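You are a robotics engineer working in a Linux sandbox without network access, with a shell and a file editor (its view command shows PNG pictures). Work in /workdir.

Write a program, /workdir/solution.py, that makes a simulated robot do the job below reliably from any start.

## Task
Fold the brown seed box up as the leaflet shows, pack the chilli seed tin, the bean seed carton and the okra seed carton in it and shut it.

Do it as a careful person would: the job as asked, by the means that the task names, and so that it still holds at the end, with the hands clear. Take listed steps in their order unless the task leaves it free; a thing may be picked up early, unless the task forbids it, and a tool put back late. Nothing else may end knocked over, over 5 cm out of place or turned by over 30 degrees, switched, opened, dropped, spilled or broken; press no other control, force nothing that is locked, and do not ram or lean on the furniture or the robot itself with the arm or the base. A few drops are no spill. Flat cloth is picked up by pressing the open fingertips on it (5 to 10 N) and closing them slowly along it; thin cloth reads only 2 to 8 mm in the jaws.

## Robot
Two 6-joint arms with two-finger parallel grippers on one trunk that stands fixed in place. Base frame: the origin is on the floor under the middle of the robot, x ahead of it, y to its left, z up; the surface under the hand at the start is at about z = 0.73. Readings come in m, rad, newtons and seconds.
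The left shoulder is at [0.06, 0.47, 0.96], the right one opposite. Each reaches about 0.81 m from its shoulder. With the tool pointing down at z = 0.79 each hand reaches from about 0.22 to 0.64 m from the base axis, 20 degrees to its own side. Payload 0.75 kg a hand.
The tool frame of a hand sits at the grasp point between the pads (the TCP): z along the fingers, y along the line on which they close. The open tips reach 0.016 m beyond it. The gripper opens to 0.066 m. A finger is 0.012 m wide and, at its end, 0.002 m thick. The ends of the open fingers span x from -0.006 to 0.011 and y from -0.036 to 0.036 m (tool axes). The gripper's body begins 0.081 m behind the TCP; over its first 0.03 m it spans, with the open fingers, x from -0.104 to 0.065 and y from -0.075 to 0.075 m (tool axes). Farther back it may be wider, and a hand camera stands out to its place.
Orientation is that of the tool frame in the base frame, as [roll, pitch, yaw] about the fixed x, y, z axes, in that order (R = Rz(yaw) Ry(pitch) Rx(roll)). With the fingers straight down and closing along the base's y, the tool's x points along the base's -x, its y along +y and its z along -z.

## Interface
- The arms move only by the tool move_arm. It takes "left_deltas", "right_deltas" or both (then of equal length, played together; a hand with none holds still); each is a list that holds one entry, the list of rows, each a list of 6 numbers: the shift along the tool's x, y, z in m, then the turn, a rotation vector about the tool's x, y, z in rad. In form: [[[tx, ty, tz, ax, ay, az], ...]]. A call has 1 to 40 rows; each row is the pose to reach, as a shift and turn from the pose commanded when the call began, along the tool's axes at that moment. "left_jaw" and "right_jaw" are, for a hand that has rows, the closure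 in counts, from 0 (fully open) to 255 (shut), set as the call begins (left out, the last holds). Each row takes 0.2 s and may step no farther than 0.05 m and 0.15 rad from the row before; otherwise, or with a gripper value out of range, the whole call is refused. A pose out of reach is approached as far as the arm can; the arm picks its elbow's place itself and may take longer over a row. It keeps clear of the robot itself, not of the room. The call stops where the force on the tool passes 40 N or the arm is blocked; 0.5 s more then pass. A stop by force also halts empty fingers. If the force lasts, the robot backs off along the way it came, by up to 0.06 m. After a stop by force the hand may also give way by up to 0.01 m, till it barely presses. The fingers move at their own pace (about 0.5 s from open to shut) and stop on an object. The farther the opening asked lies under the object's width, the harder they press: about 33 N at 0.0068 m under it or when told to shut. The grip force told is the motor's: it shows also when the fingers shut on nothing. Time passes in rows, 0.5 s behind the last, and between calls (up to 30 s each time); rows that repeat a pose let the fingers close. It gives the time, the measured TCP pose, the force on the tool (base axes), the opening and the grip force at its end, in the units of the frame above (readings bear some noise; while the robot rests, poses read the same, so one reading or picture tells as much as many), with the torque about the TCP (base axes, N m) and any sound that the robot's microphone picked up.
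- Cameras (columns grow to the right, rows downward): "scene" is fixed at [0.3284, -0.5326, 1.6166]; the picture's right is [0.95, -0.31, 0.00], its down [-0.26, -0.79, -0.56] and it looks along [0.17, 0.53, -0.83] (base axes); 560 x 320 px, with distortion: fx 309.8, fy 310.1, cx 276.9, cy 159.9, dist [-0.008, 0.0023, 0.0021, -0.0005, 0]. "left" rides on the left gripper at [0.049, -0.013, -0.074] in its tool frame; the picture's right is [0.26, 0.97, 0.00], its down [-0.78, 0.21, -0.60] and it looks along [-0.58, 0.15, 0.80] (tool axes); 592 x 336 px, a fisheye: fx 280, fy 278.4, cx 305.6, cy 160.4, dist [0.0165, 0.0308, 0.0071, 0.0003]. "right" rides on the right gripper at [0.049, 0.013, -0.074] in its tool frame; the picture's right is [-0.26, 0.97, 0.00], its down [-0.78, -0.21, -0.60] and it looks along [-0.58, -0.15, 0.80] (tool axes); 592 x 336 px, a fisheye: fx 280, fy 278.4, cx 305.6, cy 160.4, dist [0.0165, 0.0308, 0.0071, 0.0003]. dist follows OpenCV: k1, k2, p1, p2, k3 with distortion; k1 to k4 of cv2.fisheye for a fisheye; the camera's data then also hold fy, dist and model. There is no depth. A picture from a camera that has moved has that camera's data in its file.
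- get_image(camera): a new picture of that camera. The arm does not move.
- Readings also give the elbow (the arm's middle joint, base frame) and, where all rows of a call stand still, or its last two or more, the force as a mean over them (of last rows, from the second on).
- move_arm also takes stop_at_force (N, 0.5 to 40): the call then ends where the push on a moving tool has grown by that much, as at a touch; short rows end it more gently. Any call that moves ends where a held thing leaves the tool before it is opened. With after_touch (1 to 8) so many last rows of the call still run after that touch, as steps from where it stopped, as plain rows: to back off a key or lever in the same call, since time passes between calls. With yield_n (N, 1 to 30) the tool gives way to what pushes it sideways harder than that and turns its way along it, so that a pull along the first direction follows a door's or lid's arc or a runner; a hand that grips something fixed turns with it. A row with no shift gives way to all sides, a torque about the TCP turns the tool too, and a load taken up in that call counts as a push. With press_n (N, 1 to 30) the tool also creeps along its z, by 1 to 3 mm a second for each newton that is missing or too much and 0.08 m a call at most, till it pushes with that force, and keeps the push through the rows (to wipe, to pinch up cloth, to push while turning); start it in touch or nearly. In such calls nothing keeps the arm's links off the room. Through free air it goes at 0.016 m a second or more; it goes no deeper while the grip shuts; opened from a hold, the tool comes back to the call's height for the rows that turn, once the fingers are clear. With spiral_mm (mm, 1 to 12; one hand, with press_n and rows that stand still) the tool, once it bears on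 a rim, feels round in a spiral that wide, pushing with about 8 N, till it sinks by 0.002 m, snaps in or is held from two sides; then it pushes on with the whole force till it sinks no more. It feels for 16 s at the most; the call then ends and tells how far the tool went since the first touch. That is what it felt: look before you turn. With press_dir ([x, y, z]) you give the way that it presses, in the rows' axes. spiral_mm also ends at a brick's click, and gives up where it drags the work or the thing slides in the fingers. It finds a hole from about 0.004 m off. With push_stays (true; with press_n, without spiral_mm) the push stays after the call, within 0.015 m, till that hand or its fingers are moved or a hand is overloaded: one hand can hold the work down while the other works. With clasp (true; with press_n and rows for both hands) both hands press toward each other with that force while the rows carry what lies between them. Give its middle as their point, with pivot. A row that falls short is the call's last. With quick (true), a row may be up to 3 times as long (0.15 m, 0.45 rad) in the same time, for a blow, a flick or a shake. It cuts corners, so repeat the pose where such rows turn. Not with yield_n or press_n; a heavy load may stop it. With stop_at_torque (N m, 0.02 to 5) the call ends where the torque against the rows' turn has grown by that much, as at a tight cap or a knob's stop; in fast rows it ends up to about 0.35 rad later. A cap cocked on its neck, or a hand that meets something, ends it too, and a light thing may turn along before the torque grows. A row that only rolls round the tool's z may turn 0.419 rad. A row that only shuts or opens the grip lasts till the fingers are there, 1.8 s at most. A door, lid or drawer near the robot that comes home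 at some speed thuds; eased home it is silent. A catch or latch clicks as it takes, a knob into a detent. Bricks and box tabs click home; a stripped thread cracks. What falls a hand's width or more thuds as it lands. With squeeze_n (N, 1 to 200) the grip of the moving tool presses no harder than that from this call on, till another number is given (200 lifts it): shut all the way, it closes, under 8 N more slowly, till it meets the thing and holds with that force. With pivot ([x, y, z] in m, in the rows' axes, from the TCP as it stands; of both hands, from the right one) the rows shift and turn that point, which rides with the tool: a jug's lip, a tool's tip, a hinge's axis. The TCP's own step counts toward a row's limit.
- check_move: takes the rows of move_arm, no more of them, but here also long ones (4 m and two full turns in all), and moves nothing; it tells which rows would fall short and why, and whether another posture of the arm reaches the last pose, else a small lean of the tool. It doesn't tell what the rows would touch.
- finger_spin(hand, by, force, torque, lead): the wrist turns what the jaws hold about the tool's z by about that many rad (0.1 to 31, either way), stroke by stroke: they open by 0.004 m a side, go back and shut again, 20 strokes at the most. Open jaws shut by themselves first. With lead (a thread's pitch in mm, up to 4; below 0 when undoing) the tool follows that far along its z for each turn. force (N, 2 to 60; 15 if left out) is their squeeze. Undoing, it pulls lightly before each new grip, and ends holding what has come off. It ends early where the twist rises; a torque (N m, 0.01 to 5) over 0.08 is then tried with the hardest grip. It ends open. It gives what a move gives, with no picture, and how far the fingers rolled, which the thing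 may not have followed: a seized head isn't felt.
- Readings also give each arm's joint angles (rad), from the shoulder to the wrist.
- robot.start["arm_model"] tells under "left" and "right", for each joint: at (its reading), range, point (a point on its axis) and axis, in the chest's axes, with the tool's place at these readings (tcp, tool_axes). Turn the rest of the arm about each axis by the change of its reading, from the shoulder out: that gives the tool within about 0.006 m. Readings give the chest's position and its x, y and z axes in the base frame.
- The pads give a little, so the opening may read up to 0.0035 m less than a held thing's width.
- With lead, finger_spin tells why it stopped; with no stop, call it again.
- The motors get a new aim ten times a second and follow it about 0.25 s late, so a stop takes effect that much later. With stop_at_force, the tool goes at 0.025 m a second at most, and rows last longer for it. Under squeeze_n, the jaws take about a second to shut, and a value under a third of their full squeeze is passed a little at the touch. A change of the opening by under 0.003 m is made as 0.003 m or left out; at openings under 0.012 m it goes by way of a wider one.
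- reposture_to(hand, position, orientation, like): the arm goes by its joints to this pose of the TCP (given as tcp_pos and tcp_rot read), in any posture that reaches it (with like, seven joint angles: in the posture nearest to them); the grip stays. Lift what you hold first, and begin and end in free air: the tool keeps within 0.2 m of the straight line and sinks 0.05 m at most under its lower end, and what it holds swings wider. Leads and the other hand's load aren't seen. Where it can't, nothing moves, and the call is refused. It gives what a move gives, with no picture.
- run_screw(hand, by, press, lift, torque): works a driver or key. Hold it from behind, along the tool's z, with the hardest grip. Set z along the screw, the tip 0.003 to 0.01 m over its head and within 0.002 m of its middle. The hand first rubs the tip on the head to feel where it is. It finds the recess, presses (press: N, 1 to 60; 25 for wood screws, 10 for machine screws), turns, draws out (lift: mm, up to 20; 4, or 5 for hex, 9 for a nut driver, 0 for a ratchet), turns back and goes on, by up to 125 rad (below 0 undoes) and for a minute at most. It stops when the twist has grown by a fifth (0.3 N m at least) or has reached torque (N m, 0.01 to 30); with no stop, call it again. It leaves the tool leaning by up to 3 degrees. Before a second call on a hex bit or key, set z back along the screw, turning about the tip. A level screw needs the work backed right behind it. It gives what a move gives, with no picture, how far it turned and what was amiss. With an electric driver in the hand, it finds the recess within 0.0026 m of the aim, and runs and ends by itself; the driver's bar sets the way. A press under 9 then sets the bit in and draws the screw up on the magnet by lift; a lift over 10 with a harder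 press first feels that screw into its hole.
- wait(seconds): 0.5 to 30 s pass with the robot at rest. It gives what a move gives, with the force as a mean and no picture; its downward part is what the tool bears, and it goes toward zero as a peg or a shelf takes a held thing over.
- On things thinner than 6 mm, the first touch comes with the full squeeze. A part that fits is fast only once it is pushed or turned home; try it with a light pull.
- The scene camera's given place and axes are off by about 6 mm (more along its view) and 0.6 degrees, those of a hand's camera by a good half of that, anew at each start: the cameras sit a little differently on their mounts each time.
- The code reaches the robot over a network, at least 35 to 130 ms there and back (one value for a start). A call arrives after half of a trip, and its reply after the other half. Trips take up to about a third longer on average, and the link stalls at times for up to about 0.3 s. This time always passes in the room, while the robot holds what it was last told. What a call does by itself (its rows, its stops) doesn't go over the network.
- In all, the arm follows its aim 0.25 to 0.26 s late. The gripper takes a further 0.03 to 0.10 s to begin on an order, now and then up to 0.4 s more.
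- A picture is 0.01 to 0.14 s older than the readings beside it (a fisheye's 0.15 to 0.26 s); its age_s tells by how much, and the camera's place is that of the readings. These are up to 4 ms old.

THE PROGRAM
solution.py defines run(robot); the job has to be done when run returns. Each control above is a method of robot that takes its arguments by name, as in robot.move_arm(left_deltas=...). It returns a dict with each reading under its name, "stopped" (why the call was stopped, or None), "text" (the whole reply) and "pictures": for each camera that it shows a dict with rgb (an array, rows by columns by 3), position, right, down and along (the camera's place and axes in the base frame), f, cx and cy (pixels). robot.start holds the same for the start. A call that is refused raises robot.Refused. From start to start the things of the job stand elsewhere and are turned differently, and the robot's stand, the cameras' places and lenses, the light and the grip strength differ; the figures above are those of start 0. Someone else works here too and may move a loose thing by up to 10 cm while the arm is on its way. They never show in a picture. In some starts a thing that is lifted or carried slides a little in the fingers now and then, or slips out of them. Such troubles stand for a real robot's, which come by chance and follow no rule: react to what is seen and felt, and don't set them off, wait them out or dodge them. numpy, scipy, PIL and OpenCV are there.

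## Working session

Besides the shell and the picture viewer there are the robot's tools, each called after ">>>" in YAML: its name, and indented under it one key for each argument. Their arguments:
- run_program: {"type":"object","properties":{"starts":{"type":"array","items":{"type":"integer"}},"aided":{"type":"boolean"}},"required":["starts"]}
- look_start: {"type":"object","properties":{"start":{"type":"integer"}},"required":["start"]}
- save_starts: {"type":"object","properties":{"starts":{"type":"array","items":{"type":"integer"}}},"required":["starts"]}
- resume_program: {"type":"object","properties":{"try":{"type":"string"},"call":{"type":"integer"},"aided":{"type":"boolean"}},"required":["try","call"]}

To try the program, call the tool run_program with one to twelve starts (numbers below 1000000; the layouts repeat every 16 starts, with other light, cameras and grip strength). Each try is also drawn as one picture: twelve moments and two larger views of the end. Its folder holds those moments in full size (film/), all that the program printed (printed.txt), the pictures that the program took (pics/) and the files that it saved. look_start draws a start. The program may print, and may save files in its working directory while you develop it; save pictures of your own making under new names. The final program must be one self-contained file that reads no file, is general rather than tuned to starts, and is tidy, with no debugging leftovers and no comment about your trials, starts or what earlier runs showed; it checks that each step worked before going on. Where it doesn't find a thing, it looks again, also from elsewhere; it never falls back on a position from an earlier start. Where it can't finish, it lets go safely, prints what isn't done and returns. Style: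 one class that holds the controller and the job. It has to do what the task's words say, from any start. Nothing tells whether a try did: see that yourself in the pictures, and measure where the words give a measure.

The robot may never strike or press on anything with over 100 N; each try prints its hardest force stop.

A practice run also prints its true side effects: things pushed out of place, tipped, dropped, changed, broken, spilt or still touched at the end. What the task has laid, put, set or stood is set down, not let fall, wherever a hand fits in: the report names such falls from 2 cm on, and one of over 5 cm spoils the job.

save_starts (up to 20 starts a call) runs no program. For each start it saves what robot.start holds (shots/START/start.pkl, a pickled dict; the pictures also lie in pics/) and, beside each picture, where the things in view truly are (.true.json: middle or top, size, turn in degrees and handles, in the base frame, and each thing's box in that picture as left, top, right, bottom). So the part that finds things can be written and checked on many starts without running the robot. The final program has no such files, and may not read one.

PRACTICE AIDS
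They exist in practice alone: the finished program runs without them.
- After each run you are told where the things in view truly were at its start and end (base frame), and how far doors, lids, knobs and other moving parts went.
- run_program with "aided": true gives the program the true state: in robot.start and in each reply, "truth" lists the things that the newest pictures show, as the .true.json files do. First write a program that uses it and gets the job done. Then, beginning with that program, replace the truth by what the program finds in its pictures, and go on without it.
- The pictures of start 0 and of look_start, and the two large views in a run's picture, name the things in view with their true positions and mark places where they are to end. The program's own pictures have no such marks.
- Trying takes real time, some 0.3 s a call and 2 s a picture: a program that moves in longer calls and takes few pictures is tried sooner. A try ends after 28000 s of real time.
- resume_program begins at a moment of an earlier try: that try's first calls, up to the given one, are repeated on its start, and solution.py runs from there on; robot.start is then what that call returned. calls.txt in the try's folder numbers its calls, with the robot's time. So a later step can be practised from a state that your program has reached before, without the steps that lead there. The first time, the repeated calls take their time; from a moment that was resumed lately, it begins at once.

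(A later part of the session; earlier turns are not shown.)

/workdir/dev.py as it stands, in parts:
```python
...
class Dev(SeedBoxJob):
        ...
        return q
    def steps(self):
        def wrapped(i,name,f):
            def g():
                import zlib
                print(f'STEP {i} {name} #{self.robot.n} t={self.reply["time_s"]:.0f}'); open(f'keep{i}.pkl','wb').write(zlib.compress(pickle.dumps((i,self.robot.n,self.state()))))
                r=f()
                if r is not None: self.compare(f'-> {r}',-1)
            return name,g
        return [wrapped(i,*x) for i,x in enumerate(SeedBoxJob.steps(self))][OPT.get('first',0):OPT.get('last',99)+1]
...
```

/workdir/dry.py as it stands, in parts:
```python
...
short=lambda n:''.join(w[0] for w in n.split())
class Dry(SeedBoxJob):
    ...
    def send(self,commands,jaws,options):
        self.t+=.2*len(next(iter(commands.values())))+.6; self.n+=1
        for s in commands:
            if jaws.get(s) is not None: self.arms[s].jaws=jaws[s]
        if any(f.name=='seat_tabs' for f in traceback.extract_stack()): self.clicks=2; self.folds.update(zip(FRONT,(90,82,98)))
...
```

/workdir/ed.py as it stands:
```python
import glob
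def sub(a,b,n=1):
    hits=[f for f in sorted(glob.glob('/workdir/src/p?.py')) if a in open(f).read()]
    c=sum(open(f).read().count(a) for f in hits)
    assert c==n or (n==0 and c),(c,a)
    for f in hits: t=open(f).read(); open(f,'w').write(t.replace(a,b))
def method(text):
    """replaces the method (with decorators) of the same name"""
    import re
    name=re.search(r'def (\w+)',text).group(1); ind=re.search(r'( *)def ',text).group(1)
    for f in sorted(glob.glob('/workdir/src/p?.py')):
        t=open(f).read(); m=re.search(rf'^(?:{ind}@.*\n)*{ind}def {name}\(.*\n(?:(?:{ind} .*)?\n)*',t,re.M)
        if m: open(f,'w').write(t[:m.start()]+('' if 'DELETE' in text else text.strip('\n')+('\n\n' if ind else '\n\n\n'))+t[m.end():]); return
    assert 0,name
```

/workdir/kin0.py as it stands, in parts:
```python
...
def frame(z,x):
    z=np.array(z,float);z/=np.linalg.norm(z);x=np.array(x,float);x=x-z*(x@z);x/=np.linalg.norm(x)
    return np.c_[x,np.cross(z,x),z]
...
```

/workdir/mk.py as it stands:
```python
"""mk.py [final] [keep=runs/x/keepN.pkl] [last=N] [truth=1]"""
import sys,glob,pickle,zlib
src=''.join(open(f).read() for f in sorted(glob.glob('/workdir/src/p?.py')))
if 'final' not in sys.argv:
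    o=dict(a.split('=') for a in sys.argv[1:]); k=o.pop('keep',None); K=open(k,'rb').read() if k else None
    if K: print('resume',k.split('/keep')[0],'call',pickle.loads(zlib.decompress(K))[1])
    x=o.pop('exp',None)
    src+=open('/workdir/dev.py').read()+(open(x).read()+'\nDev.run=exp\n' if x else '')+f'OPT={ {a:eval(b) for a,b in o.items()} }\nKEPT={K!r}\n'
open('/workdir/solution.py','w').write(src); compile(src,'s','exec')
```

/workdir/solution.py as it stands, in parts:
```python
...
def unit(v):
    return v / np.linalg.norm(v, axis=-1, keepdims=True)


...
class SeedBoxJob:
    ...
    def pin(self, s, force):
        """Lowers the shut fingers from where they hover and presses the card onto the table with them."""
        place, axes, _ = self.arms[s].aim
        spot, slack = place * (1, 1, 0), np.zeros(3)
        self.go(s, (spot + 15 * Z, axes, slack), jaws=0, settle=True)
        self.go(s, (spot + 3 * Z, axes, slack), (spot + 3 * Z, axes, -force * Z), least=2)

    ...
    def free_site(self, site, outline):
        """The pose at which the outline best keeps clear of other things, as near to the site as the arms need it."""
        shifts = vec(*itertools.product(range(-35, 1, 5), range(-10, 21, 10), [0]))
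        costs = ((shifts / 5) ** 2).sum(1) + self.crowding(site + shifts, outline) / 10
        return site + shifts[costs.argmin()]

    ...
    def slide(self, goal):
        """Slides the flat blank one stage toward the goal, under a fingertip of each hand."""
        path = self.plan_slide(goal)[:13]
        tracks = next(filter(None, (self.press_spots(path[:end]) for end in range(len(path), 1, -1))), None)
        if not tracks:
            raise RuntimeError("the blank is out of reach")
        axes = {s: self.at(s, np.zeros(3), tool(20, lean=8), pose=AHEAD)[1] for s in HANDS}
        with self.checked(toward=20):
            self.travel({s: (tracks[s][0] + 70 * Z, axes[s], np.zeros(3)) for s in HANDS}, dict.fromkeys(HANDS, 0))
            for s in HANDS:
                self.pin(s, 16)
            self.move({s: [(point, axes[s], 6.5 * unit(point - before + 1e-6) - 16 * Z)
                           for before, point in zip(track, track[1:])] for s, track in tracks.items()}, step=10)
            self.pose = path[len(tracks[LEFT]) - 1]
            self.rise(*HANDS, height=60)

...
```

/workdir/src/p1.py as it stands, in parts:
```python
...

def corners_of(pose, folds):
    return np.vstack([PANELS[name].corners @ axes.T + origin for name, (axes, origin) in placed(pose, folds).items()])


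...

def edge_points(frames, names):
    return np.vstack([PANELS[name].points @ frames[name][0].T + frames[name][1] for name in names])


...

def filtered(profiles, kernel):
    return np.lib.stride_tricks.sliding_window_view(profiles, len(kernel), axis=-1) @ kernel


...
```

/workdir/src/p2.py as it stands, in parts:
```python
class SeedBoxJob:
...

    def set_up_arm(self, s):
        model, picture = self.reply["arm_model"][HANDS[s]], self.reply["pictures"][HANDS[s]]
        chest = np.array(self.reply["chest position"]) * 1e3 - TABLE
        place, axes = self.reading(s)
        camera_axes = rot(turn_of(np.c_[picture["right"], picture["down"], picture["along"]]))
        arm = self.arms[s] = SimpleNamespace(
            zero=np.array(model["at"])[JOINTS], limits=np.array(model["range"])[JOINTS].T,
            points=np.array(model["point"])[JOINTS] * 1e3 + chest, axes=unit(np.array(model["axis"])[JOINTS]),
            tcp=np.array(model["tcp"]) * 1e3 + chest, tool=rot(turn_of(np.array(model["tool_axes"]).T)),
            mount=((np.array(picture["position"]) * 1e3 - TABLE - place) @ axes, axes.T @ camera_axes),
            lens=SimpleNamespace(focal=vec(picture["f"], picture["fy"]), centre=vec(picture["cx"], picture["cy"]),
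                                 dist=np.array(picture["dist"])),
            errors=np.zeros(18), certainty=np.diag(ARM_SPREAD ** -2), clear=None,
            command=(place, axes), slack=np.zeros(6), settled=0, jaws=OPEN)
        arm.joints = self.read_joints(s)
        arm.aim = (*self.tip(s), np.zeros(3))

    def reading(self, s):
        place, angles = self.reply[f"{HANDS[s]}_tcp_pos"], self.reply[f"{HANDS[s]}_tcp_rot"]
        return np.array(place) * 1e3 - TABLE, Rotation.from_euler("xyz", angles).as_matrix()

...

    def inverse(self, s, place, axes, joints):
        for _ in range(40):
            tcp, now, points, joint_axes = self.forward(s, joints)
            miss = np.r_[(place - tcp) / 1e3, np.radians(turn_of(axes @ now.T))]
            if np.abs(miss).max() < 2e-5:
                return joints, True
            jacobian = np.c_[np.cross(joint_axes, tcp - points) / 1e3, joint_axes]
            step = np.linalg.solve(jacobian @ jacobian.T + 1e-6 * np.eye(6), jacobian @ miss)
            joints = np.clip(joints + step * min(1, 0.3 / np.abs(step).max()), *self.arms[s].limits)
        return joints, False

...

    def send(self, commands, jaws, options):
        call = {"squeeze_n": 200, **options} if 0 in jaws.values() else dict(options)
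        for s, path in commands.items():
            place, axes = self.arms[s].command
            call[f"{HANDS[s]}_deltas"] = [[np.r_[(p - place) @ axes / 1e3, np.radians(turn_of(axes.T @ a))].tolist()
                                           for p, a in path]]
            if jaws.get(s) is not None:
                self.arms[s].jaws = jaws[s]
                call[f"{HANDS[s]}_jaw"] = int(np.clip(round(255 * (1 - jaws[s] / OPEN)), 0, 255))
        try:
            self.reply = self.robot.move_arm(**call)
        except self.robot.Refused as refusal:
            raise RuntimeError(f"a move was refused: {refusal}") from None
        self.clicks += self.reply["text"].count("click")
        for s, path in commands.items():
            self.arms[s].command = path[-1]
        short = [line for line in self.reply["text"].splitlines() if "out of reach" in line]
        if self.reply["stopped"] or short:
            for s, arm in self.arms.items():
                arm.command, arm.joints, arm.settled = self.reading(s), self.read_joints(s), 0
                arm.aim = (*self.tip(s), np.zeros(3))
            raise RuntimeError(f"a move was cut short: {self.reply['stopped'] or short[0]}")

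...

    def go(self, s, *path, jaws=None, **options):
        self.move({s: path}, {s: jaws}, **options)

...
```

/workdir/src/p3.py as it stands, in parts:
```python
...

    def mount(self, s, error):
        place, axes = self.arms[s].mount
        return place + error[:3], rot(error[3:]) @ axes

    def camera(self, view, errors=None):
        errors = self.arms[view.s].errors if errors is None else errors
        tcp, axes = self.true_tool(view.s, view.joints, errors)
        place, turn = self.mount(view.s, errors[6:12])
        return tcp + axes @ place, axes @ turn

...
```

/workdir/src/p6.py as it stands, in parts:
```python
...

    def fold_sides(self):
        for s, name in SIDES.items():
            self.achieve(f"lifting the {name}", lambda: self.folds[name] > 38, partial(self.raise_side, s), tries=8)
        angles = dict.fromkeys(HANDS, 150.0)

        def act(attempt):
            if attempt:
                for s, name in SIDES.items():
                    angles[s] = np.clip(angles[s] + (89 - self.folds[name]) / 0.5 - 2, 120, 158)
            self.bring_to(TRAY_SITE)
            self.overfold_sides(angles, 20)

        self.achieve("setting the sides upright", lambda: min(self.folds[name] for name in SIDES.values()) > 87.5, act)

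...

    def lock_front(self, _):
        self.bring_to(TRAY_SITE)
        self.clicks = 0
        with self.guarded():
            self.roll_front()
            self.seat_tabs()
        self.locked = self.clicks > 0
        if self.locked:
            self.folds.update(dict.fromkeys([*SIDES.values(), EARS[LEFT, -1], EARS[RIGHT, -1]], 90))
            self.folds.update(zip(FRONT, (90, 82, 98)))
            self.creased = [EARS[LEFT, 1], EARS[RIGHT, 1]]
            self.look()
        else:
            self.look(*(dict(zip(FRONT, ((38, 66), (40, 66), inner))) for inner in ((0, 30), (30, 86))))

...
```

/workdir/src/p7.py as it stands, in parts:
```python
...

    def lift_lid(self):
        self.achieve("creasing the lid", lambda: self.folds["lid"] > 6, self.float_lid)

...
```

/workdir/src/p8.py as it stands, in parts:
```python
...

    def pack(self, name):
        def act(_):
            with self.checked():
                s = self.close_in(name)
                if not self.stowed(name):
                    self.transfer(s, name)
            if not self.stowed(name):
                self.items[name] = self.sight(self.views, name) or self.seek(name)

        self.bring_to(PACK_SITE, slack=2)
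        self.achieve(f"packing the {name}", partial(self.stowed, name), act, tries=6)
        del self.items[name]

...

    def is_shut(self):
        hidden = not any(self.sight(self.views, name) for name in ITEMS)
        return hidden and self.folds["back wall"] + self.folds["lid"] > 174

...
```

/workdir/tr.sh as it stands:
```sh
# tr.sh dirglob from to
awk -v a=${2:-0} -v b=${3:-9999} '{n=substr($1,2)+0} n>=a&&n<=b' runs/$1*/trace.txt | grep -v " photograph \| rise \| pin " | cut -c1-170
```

```bash
cd /workdir && sh tr.sh 086_start343 19 37; sed -n 1,8p runs/086_start343/out.txt | cut -c1-250; sh tr.sh 086_start359 19 37; sh tr.sh 086_start343 272 308; grep "look2[1-5]" runs/086_start343/out.txt; grep -h " slide " runs/0[78]*/trace.txt | awk 'NR%2==0' | cut -c1-120 | head -40
```

```text
#19 slide | l -113,-96,70 e 2,-1,-3 F -2,3,4 w0 | r 71,236,71 e 1,1,-2 F -2,-2,6 w0 | box 0,6,-0 t0 
#24 slide | l 26,-144,4 e 10,-8,1 F -3,8,-2 w0 | r -113,215,2 e 22,4,-1 F -17,-4,1 w0 | box 21,5,47 t0 
#29 slide | l -114,-93,75 e 1,2,2 F 1,12,-6 w0 | r 70,235,74 e -0,-0,1 F 13,-8,2 w0 | box 5,4,0 t0 
#34 slide | l -96,-92,4 e 2,-3,1 F -11,-19,24 w0 | r 45,260,1 e 0,-1,-2 F 13,-12,18 w0 | box 9,23,7 t0 
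STEP 0 finding the things #0 t=0
  cal q0.98 #18 [355.2  70.6 199.2] err [-1.8  5.6  0.2]
STEP 1 laying the blank out #18 t=18
Letting go, as a move was cut short: stopped in row 34 (left hand): the force on the tool passed its limit at 40 N (the readings are from after the stop); the commanded pose is now the measured one.
  look0 q0.06 #28 [357.6  75.1 215.7] err [ 21.6  14.1 -29.3]
  look1 q0.94 #28 [334.   67.3 244.9] err [-2.   6.3 -0.1]
  look2 q0.97 #38 [349.8  53.6 251.8] err [-2.2  5.6 -0.2]
  cal q0.90 #56 [351.1  52.  251.8] err [-0.9  4.  -0.2]
#19 slide | l -114,-96,70 e 1,-1,-3 F -2,2,5 w0 | r 71,235,71 e 1,0,-2 F -3,-1,5 w0 | box -0,4,-0 t0 
#24 slide | l 21,-140,3 e 4,-2,-0 F 15,-16,23 w0 | r -136,216,2 e -0,7,-1 F 17,6,17 w0 | box 3,6,48 t0 
#29 slide | l -115,-94,75 e 0,1,2 F 2,11,-6 w0 | r 70,234,76 e 0,-1,3 F 14,-8,2 w0 | box 3,3,0 t0 
#34 slide | l -92,-109,3 e 1,-3,-0 F -9,-18,22 w0 | r 62,239,2 e 2,-1,-1 F 12,-13,18 w0 | box 16,3,5 t0 
#272 roll_front | l -21,-135,127 e 1,0,2 F 9,10,-3 w48 | r 46,18,85 e -0,-0,0 F 11,-4,2 w0 | box 3,1,0 t0 
#275 roll_front | l -22,-144,89 e -0,4,13 F 2,3,5 w48 | box 4,2,0 t0 
#280 grip_wall | l -99,1,104 e 1,1,1 F -9,-10,1 w32 | r 238,90,200 e -2,0,-0 F -10,8,-1 w0 | box 3,2,0 t0 
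#281 grip_wall | l -93,-2,30 e 0,-2,1 F 1,2,4 w32 | box 3,2,0 t0 
#282 grip_wall | l -93,-2,29 e 0,-2,1 F -4,-3,8 w2 | box 3,2,0 t0 
#283 drag | l -94,-3,31 e -0,-3,-1 F 3,4,-8 w2 | box 3,0,0 t1 
#284 drag | l -127,26,29 e 2,-1,1 F -5,-11,4 w2 | box -30,28,-2 t0 
#285 withdraw | l -99,0,104 e 1,0,1 F -1,-1,-7 w30 | box 5,3,0 t0 
#289 roll_front | l -21,-134,127 e 1,1,2 F 10,9,-3 w48 | r 45,18,86 e -1,-0,1 F 13,-5,2 w0 | box 3,1,-0 t0 
#292 roll_front | l -22,-150,73 e 0,0,-1 F 1,2,6 w48 | box 3,1,-0 t0 
#293 roll_front | l -22,-65,70 e -0,-1,-3 F -7,-12,1 w48 | box 3,1,-0 t0 fw=90 wt=58 lfe=93 rfe=92
#294 roll_front | l -22,-62,39 e -0,-4,-1 F 5,7,9 w48 | box 3,1,-0 t0 wt=98 iw=18 ls=90 rs=90
#295 roll_front | l -23,-76,21 e -1,-8,-0 F 3,10,11 w49 | box 3,1,-0 t0 iw=60 lfe=90
#296 seat_tabs | l -21,-70,20 e 1,-2,1 F -5,-3,7 w29 | r 48,14,2 e 2,-4,-1 F 6,-3,16 w0 | box 4,-4,2 t0 iw=58 rfe=90
#297 seat_tabs | l -22,-69,11 e -0,-1,0 F -2,-1,8 w29 | box 4,-4,2 t0 iw=62
#298 seat_tabs | l -22,-69,11 e -0,-1,0 F -8,-11,7 w20 | box 4,-5,2 t0 wt=86 iw=78
#299 seat_tabs | l -23,-69,7 e -1,-1,-4 F -2,-1,5 w28 | box 4,-5,2 t0 wt=91 iw=70
#300 seat_tabs | l -23,-73,7 e -1,-5,-4 F -8,-10,4 w8 | box 3,-3,2 t0 wt=70 iw=110
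#302 seat_tabs | r 50,-63,60 e 0,-1,-2 F -2,0,5 w0 | box 5,-1,1 t0 
#303 seat_tabs | l -22,-70,7 e -0,-2,-4 F 1,0,2 w9 | box 6,-0,1 t0 
#304 seat_tabs | r 50,-63,53 e -0,-1,2 F 2,-0,8 w0 | box 6,-0,1 t0 
#305 seat_tabs | r 51,-64,51 e 1,-2,0 F -6,1,15 w0 | l -22,-71,6 e 0,-3,-3 F -1,-1,11 w9 | box 7,-1,1 t0 wt=81 iw=99
#306 withdraw | r 81,-61,119 e -2,1,0 F -12,2,-5 w0 | box 7,-1,1 t0 
  look21 q0.98 #271 [ 343.4   37.3 -104.4] err [-0.6  3.3 -0.4] wt=50(45)
  look22 q0.95 #279 [ 328.1    4.6 -103.4] err [-0.9  3.6 -0.4] fw=42(44)
  look23 q0.84 #279 [ 328.1    4.5 -103.3] err [-0.9  3.5 -0.3] fw=48(44) wt=65(45)! iw=55(1)!
  look24 q0.97 #288 [ 361.7   30.6 -104.8] err [-0.3  3.6  0.2] fw=43(44) wt=49(45) iw=-1(1)
  look25 q0.94 #310 [ 359.6   27.5 -104.4] err [-0.4  3.5 -0.4] fw=90(90) wt=82(81) iw=98(98) ls=90(90) rs=90(90)
#24 slide | l 194,-125,2 e 11,3,-1 F -10,-2,5 w0 | r -78,192,1 e -2,3,-2 F 14,12,17 w0 | box 79,-7,53 t0 
#34 slide | l -19,-144,2 e 9,-9,-1 F -5,10,4 w0 | r 71,148,2 e 1,2,-1 F 16,-0,17 w0 | box 18,2,30 t0 
#24 slide | l 5,155,2 e -40,-8,-1 F 15,4,-0 w0 | r 52,-121,8 e 3,-12,5 F -2,3,-1 w0 | box 18,4,-44 t0 
#34 slide | l -133,19,2 e -2,-1,-1 F -5,-17,21 w0 | r 133,89,5 e 1,1,2 F 12,-11,23 w0 | box -10,38,-16 t0 
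#24 slide | l -3,-119,4 e 11,-4,1 F -6,5,5 w0 | r -129,207,1 e 1,2,-2 F 20,6,17 w0 | box -14,31,49 t0 
#34 slide | l -106,-94,4 e -1,-1,1 F -12,-11,22 w0 | r 112,111,1 e 3,-3,-2 F 11,-12,18 w0 | box 6,14,3 t0 
#24 slide | l 51,-157,4 e 9,-3,1 F -12,4,7 w0 | r -124,188,1 e 1,3,-2 F 18,10,17 w0 | box 33,-11,49 t0 
#34 slide | l -78,-115,4 e 7,-9,1 F -3,9,5 w0 | r 107,122,2 e 1,-0,-1 F 13,-9,17 w0 | box 19,4,11 t0 
#24 slide | l 180,-109,5 e 7,5,2 F -8,-6,6 w0 | r -147,112,2 e -4,2,-1 F 13,19,18 w0 | box 74,0,53 t0 
#34 slide | l 21,-125,5 e 8,-5,2 F -9,5,6 w0 | r 55,179,3 e -1,4,-0 F 20,1,21 w0 | box 33,19,41 t0 
#24 slide | l 76,106,1 e -3,6,-2 F -20,-2,17 w0 | r 99,-111,4 e -0,-2,1 F 8,-17,22 w0 | box 69,15,-48 t0 
#34 slide | l -138,-58,2 e -2,1,-1 F -2,-15,19 w0 | r 133,79,4 e 5,-2,1 F 5,-10,12 w0 | box -6,5,-11 t0 
#24 slide | l 44,-118,3 e 8,6,0 F -8,-5,3 w0 | r -294,79,4 e -3,1,1 F 11,17,19 w0 | box -46,4,52 t0 
#34 slide | l 21,-107,3 e 13,-5,0 F -8,2,5 w0 | r -88,226,4 e 0,2,1 F 21,7,19 w0 | box 5,32,42 t0 
#44 slide | l -88,-99,3 e 0,-3,0 F -11,-9,19 w0 | r 120,119,4 e 2,-1,1 F 12,-12,22 w0 | box 13,17,7 t0 
#24 slide | l 106,-154,5 e 7,3,2 F -11,-5,6 w0 | r -230,51,3 e -4,2,0 F 5,18,19 w0 | box 10,-21,54 t0 
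#34 slide | l -16,-110,5 e 11,-4,2 F -5,2,3 w0 | r -113,225,3 e 0,2,0 F 20,3,17 w0 | box -20,36,45 t0 
#24 slide | l 42,170,1 e -3,7,-2 F -19,-3,17 w0 | r 48,-112,5 e -1,-3,2 F 6,-18,22 w0 | box 31,17,-52 t0 
#34 slide | l -139,-62,2 e -2,1,-1 F -3,-18,20 w0 | r 123,87,5 e 2,1,2 F 13,-10,23 w0 | box -12,17,-9 t0 
#24 slide | l 91,-155,4 e 10,-4,1 F -11,9,4 w0 | r -51,166,2 e 0,4,-1 F 15,11,18 w0 | box 56,-13,51 t0 
#34 slide | l -85,-110,4 e 2,-6,1 F -12,-13,23 w0 | r 127,105,1 e 3,-3,-2 F 10,-10,20 w0 | box 21,2,6 t0 
#24 slide | l 19,-138,3 e 9,-1,0 F -12,1,6 w0 | r -173,198,3 e -2,4,-0 F 19,12,19 w0 | box -8,7,55 t0 
#34 slide | l -97,-96,3 e -0,1,0 F 2,-18,24 w0 | r 86,142,3 e 1,1,-0 F 18,-7,19 w0 | box -6,25,11 t0 
#24 slide | l 146,-77,4 e 6,3,1 F -7,-2,2 w0 | r -112,247,3 e -1,3,-0 F 14,9,19 w0 | box 28,33,47 t0 
#34 slide | l 12,-128,3 e 8,-6,0 F -9,7,5 w0 | r 82,167,4 e 1,1,1 F 15,-4,19 w0 | box 32,15,31 t0 
#44 slide | l -100,-100,3 e -4,0,0 F -13,-2,25 w0 | r 121,102,3 e 1,-3,0 F 2,-9,20 w0 | box 7,4,3 t0 
#24 slide | l 35,133,3 e -1,7,0 F -20,1,20 w0 | r 7,-175,4 e 3,-5,1 F 13,-13,28 w0 | box 31,-22,-51 t0 
#34 slide | l -147,-66,4 e -3,1,1 F 10,4,2 w0 | r 132,47,4 e 5,-10,1 F -2,13,11 w0 | box -3,-2,-16 t0 
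#24 slide | l 54,-175,5 e 6,-1,2 F -5,10,7 w0 | r -87,144,2 e -1,5,-1 F 15,11,16 w0 | box 35,-28,52 t0 
#34 slide | l -96,-109,6 e 4,-5,3 F -1,10,2 w0 | r 116,101,2 e 0,-2,-1 F 6,-10,18 w0 | box 13,-4,5 t0 
#24 slide | l 84,114,0 e -2,5,-3 F -18,-4,16 w0 | r 102,-102,2 e 1,-1,-1 F 8,-15,20 w0 | box 74,24,-49 t0 
#34 slide | l -127,-77,3 e -1,1,-0 F -3,-16,22 w0 | r 135,73,2 e 7,-6,-1 F -11,2,10 w0 | box 1,-5,-8 t0 
#24 slide | l 42,170,1 e -3,7,-2 F -20,-2,19 w0 | r 47,-112,3 e -1,-3,-0 F 6,-18,22 w0 | box 34,15,-53 t0 
#34 slide | l -133,-68,3 e -2,1,-0 F -1,-17,20 w0 | r 133,76,3 e 8,-9,-0 F -12,9,9 w0 | box 0,11,-10 t0 
#24 slide | l 26,-144,4 e 10,-8,1 F -3,8,-2 w0 | r -113,215,2 e 22,4,-1 F -17,-4,1 w0 | box 21,5,47 t0 
#34 slide | l -96,-92,4 e 2,-3,1 F -11,-19,24 w0 | r 45,260,1 e 0,-1,-2 F 13,-12,18 w0 | box 9,23,7 t0 
#24 slide | l 21,-140,3 e 4,-2,-0 F 15,-16,23 w0 | r -136,216,2 e -0,7,-1 F 17,6,17 w0 | box 3,6,48 t0 
#34 slide | l -92,-109,3 e 1,-3,-0 F -9,-18,22 w0 | r 62,239,2 e 2,-1,-1 F 12,-13,18 w0 | box 16,3,5 t0 
```

```bash
cd /workdir && cat > e1.py <<'E'
from ed import *
sub("range(-35, 1, 5), range(-10, 21, 10)","range(-15, 1, 5), range(-10, 21, 10)")
sub("self.pin(s, 16)","self.pin(s, 14)")
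sub("6.5 * unit(point - before + 1e-6) - 16 * Z","5.7 * unit(point - before + 1e-6) - 14 * Z")
E
python3 e1.py; python3 mk.py final; cat > lint.py <<'E'
import ast,re
src=open('solution.py').read(); t=ast.parse(src)
def walk(n,d=0):
    for c in ast.iter_child_nodes(n):
        if isinstance(c,ast.FunctionDef):
            if not ast.get_docstring(c) and not isinstance(n,ast.FunctionDef): print(f'{c.name}({c.end_lineno-c.lineno})',end=' ')
            if len(re.findall(rf'\b{c.name}\b',src))<2: print('\nUNUSED',c.name)
            names=[x.id for x in ast.walk(c) if isinstance(x,ast.Name) and isinstance(x.ctx,ast.Load)]
            for x in ast.walk(c):
                k=x.id if isinstance(x,ast.Name) and isinstance(x.ctx,ast.Store) else x.arg if isinstance(x,ast.arg) else None
                if k and k not in names and k not in('_','self'): print('\nunused var',c.name,k)
        walk(c)
walk(t)
for k in re.findall(r'\b[A-Z_]{3,}\b',src):
    if len(re.findall(rf'\b{k}\b',src))<2: print('\nonce',k)
print([i+1 for i,l in enumerate(src.split('\n')) if len(l)>120])
E
python3 lint.py
```

```text
vec(1) unit(1) sin(1) cos(1) wrap(1) corners_of(1) edge_points(1) filtered(1) __init__(15) 
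UNUSED __init__
set_up_arm(15) reading(2) width(1) read_joints(1) inverse(9) send(21) go(1) wait(2) mount(2) camera(4) fold_sides(12) fold_ears(2) lock_front(13) fold_front(1) fold_inner_wall(2) lift_lid(1) fold_lid(4) fold_back(1) pack(11) is_shut(2) shut(1) steps(10) run(9) run(1) 
once INTER_LINEAR

once CC_STAT_AREA

once RETR_EXTERNAL

once CHAIN_APPROX_NONE
[]
```

```bash
cd /workdir && cat > e1.py <<'E'
from ed import *
D={
'def corners_of(pose, folds):':"The corners of all panels, in the world.",
'def edge_points(frames, names):':"The points along the named panels' edges, in the world.",
'def filtered(profiles, kernel):':"Slides a kernel along the last axis.",
'    def set_up_arm(self, s):':"Takes an arm's model and its camera's data from the start readings.",
'    def reading(self, s):':"The TCP's place and axes as the motors tell them.",
'    def inverse(self, s, place, axes, joints):':"The joints, near the given ones, that bring the TCP to a pose, and whether they get there.",
'    def send(self, commands, jaws, options):':"Makes one call of move_arm, and raises if that is refused, stopped or falls short.",
'    def go(self, s, *path, jaws=None, **options):':"Like move, for one hand.",
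'    def mount(self, s, error):':"The place and axes of a hand's camera in the tool frame.",
'    def camera(self, view, errors=None):':"The place and axes from which a view was truly taken.",
'    def fold_sides(self):':"Raises both sides, then overfolds them till they stay upright.",
'    def lock_front(self, _):':"Rolls the inner wall in and seats it; only the click of its tabs counts as locked.",
'    def lift_lid(self):':"Sees to it that a finger can get under the lid's rim.",
'    def pack(self, name):':"Packs an item till it is seen at its place; if it was moved or has slipped, it is found anew.",
'    def is_shut(self):':"Whether the last views show the lid lying level and nothing of what is packed.",
'    def steps(self):':"The job's steps, in the leaflet's order.",
}
for k,v in D.items():
    ind=' '*(8 if k.startswith(' ') else 4); sub(k+'\n',f'{k}\n{ind}"""{v}"""\n')
E
python3 e1.py; python3 dry.py 2 | tail -1; python3 mk.py final; python3 lint.py | tail -1; cp -r src old/src_087
```

```text
shutting the box t=930 n=285 pics=74 [ 390.   80. -182.]
[]
```

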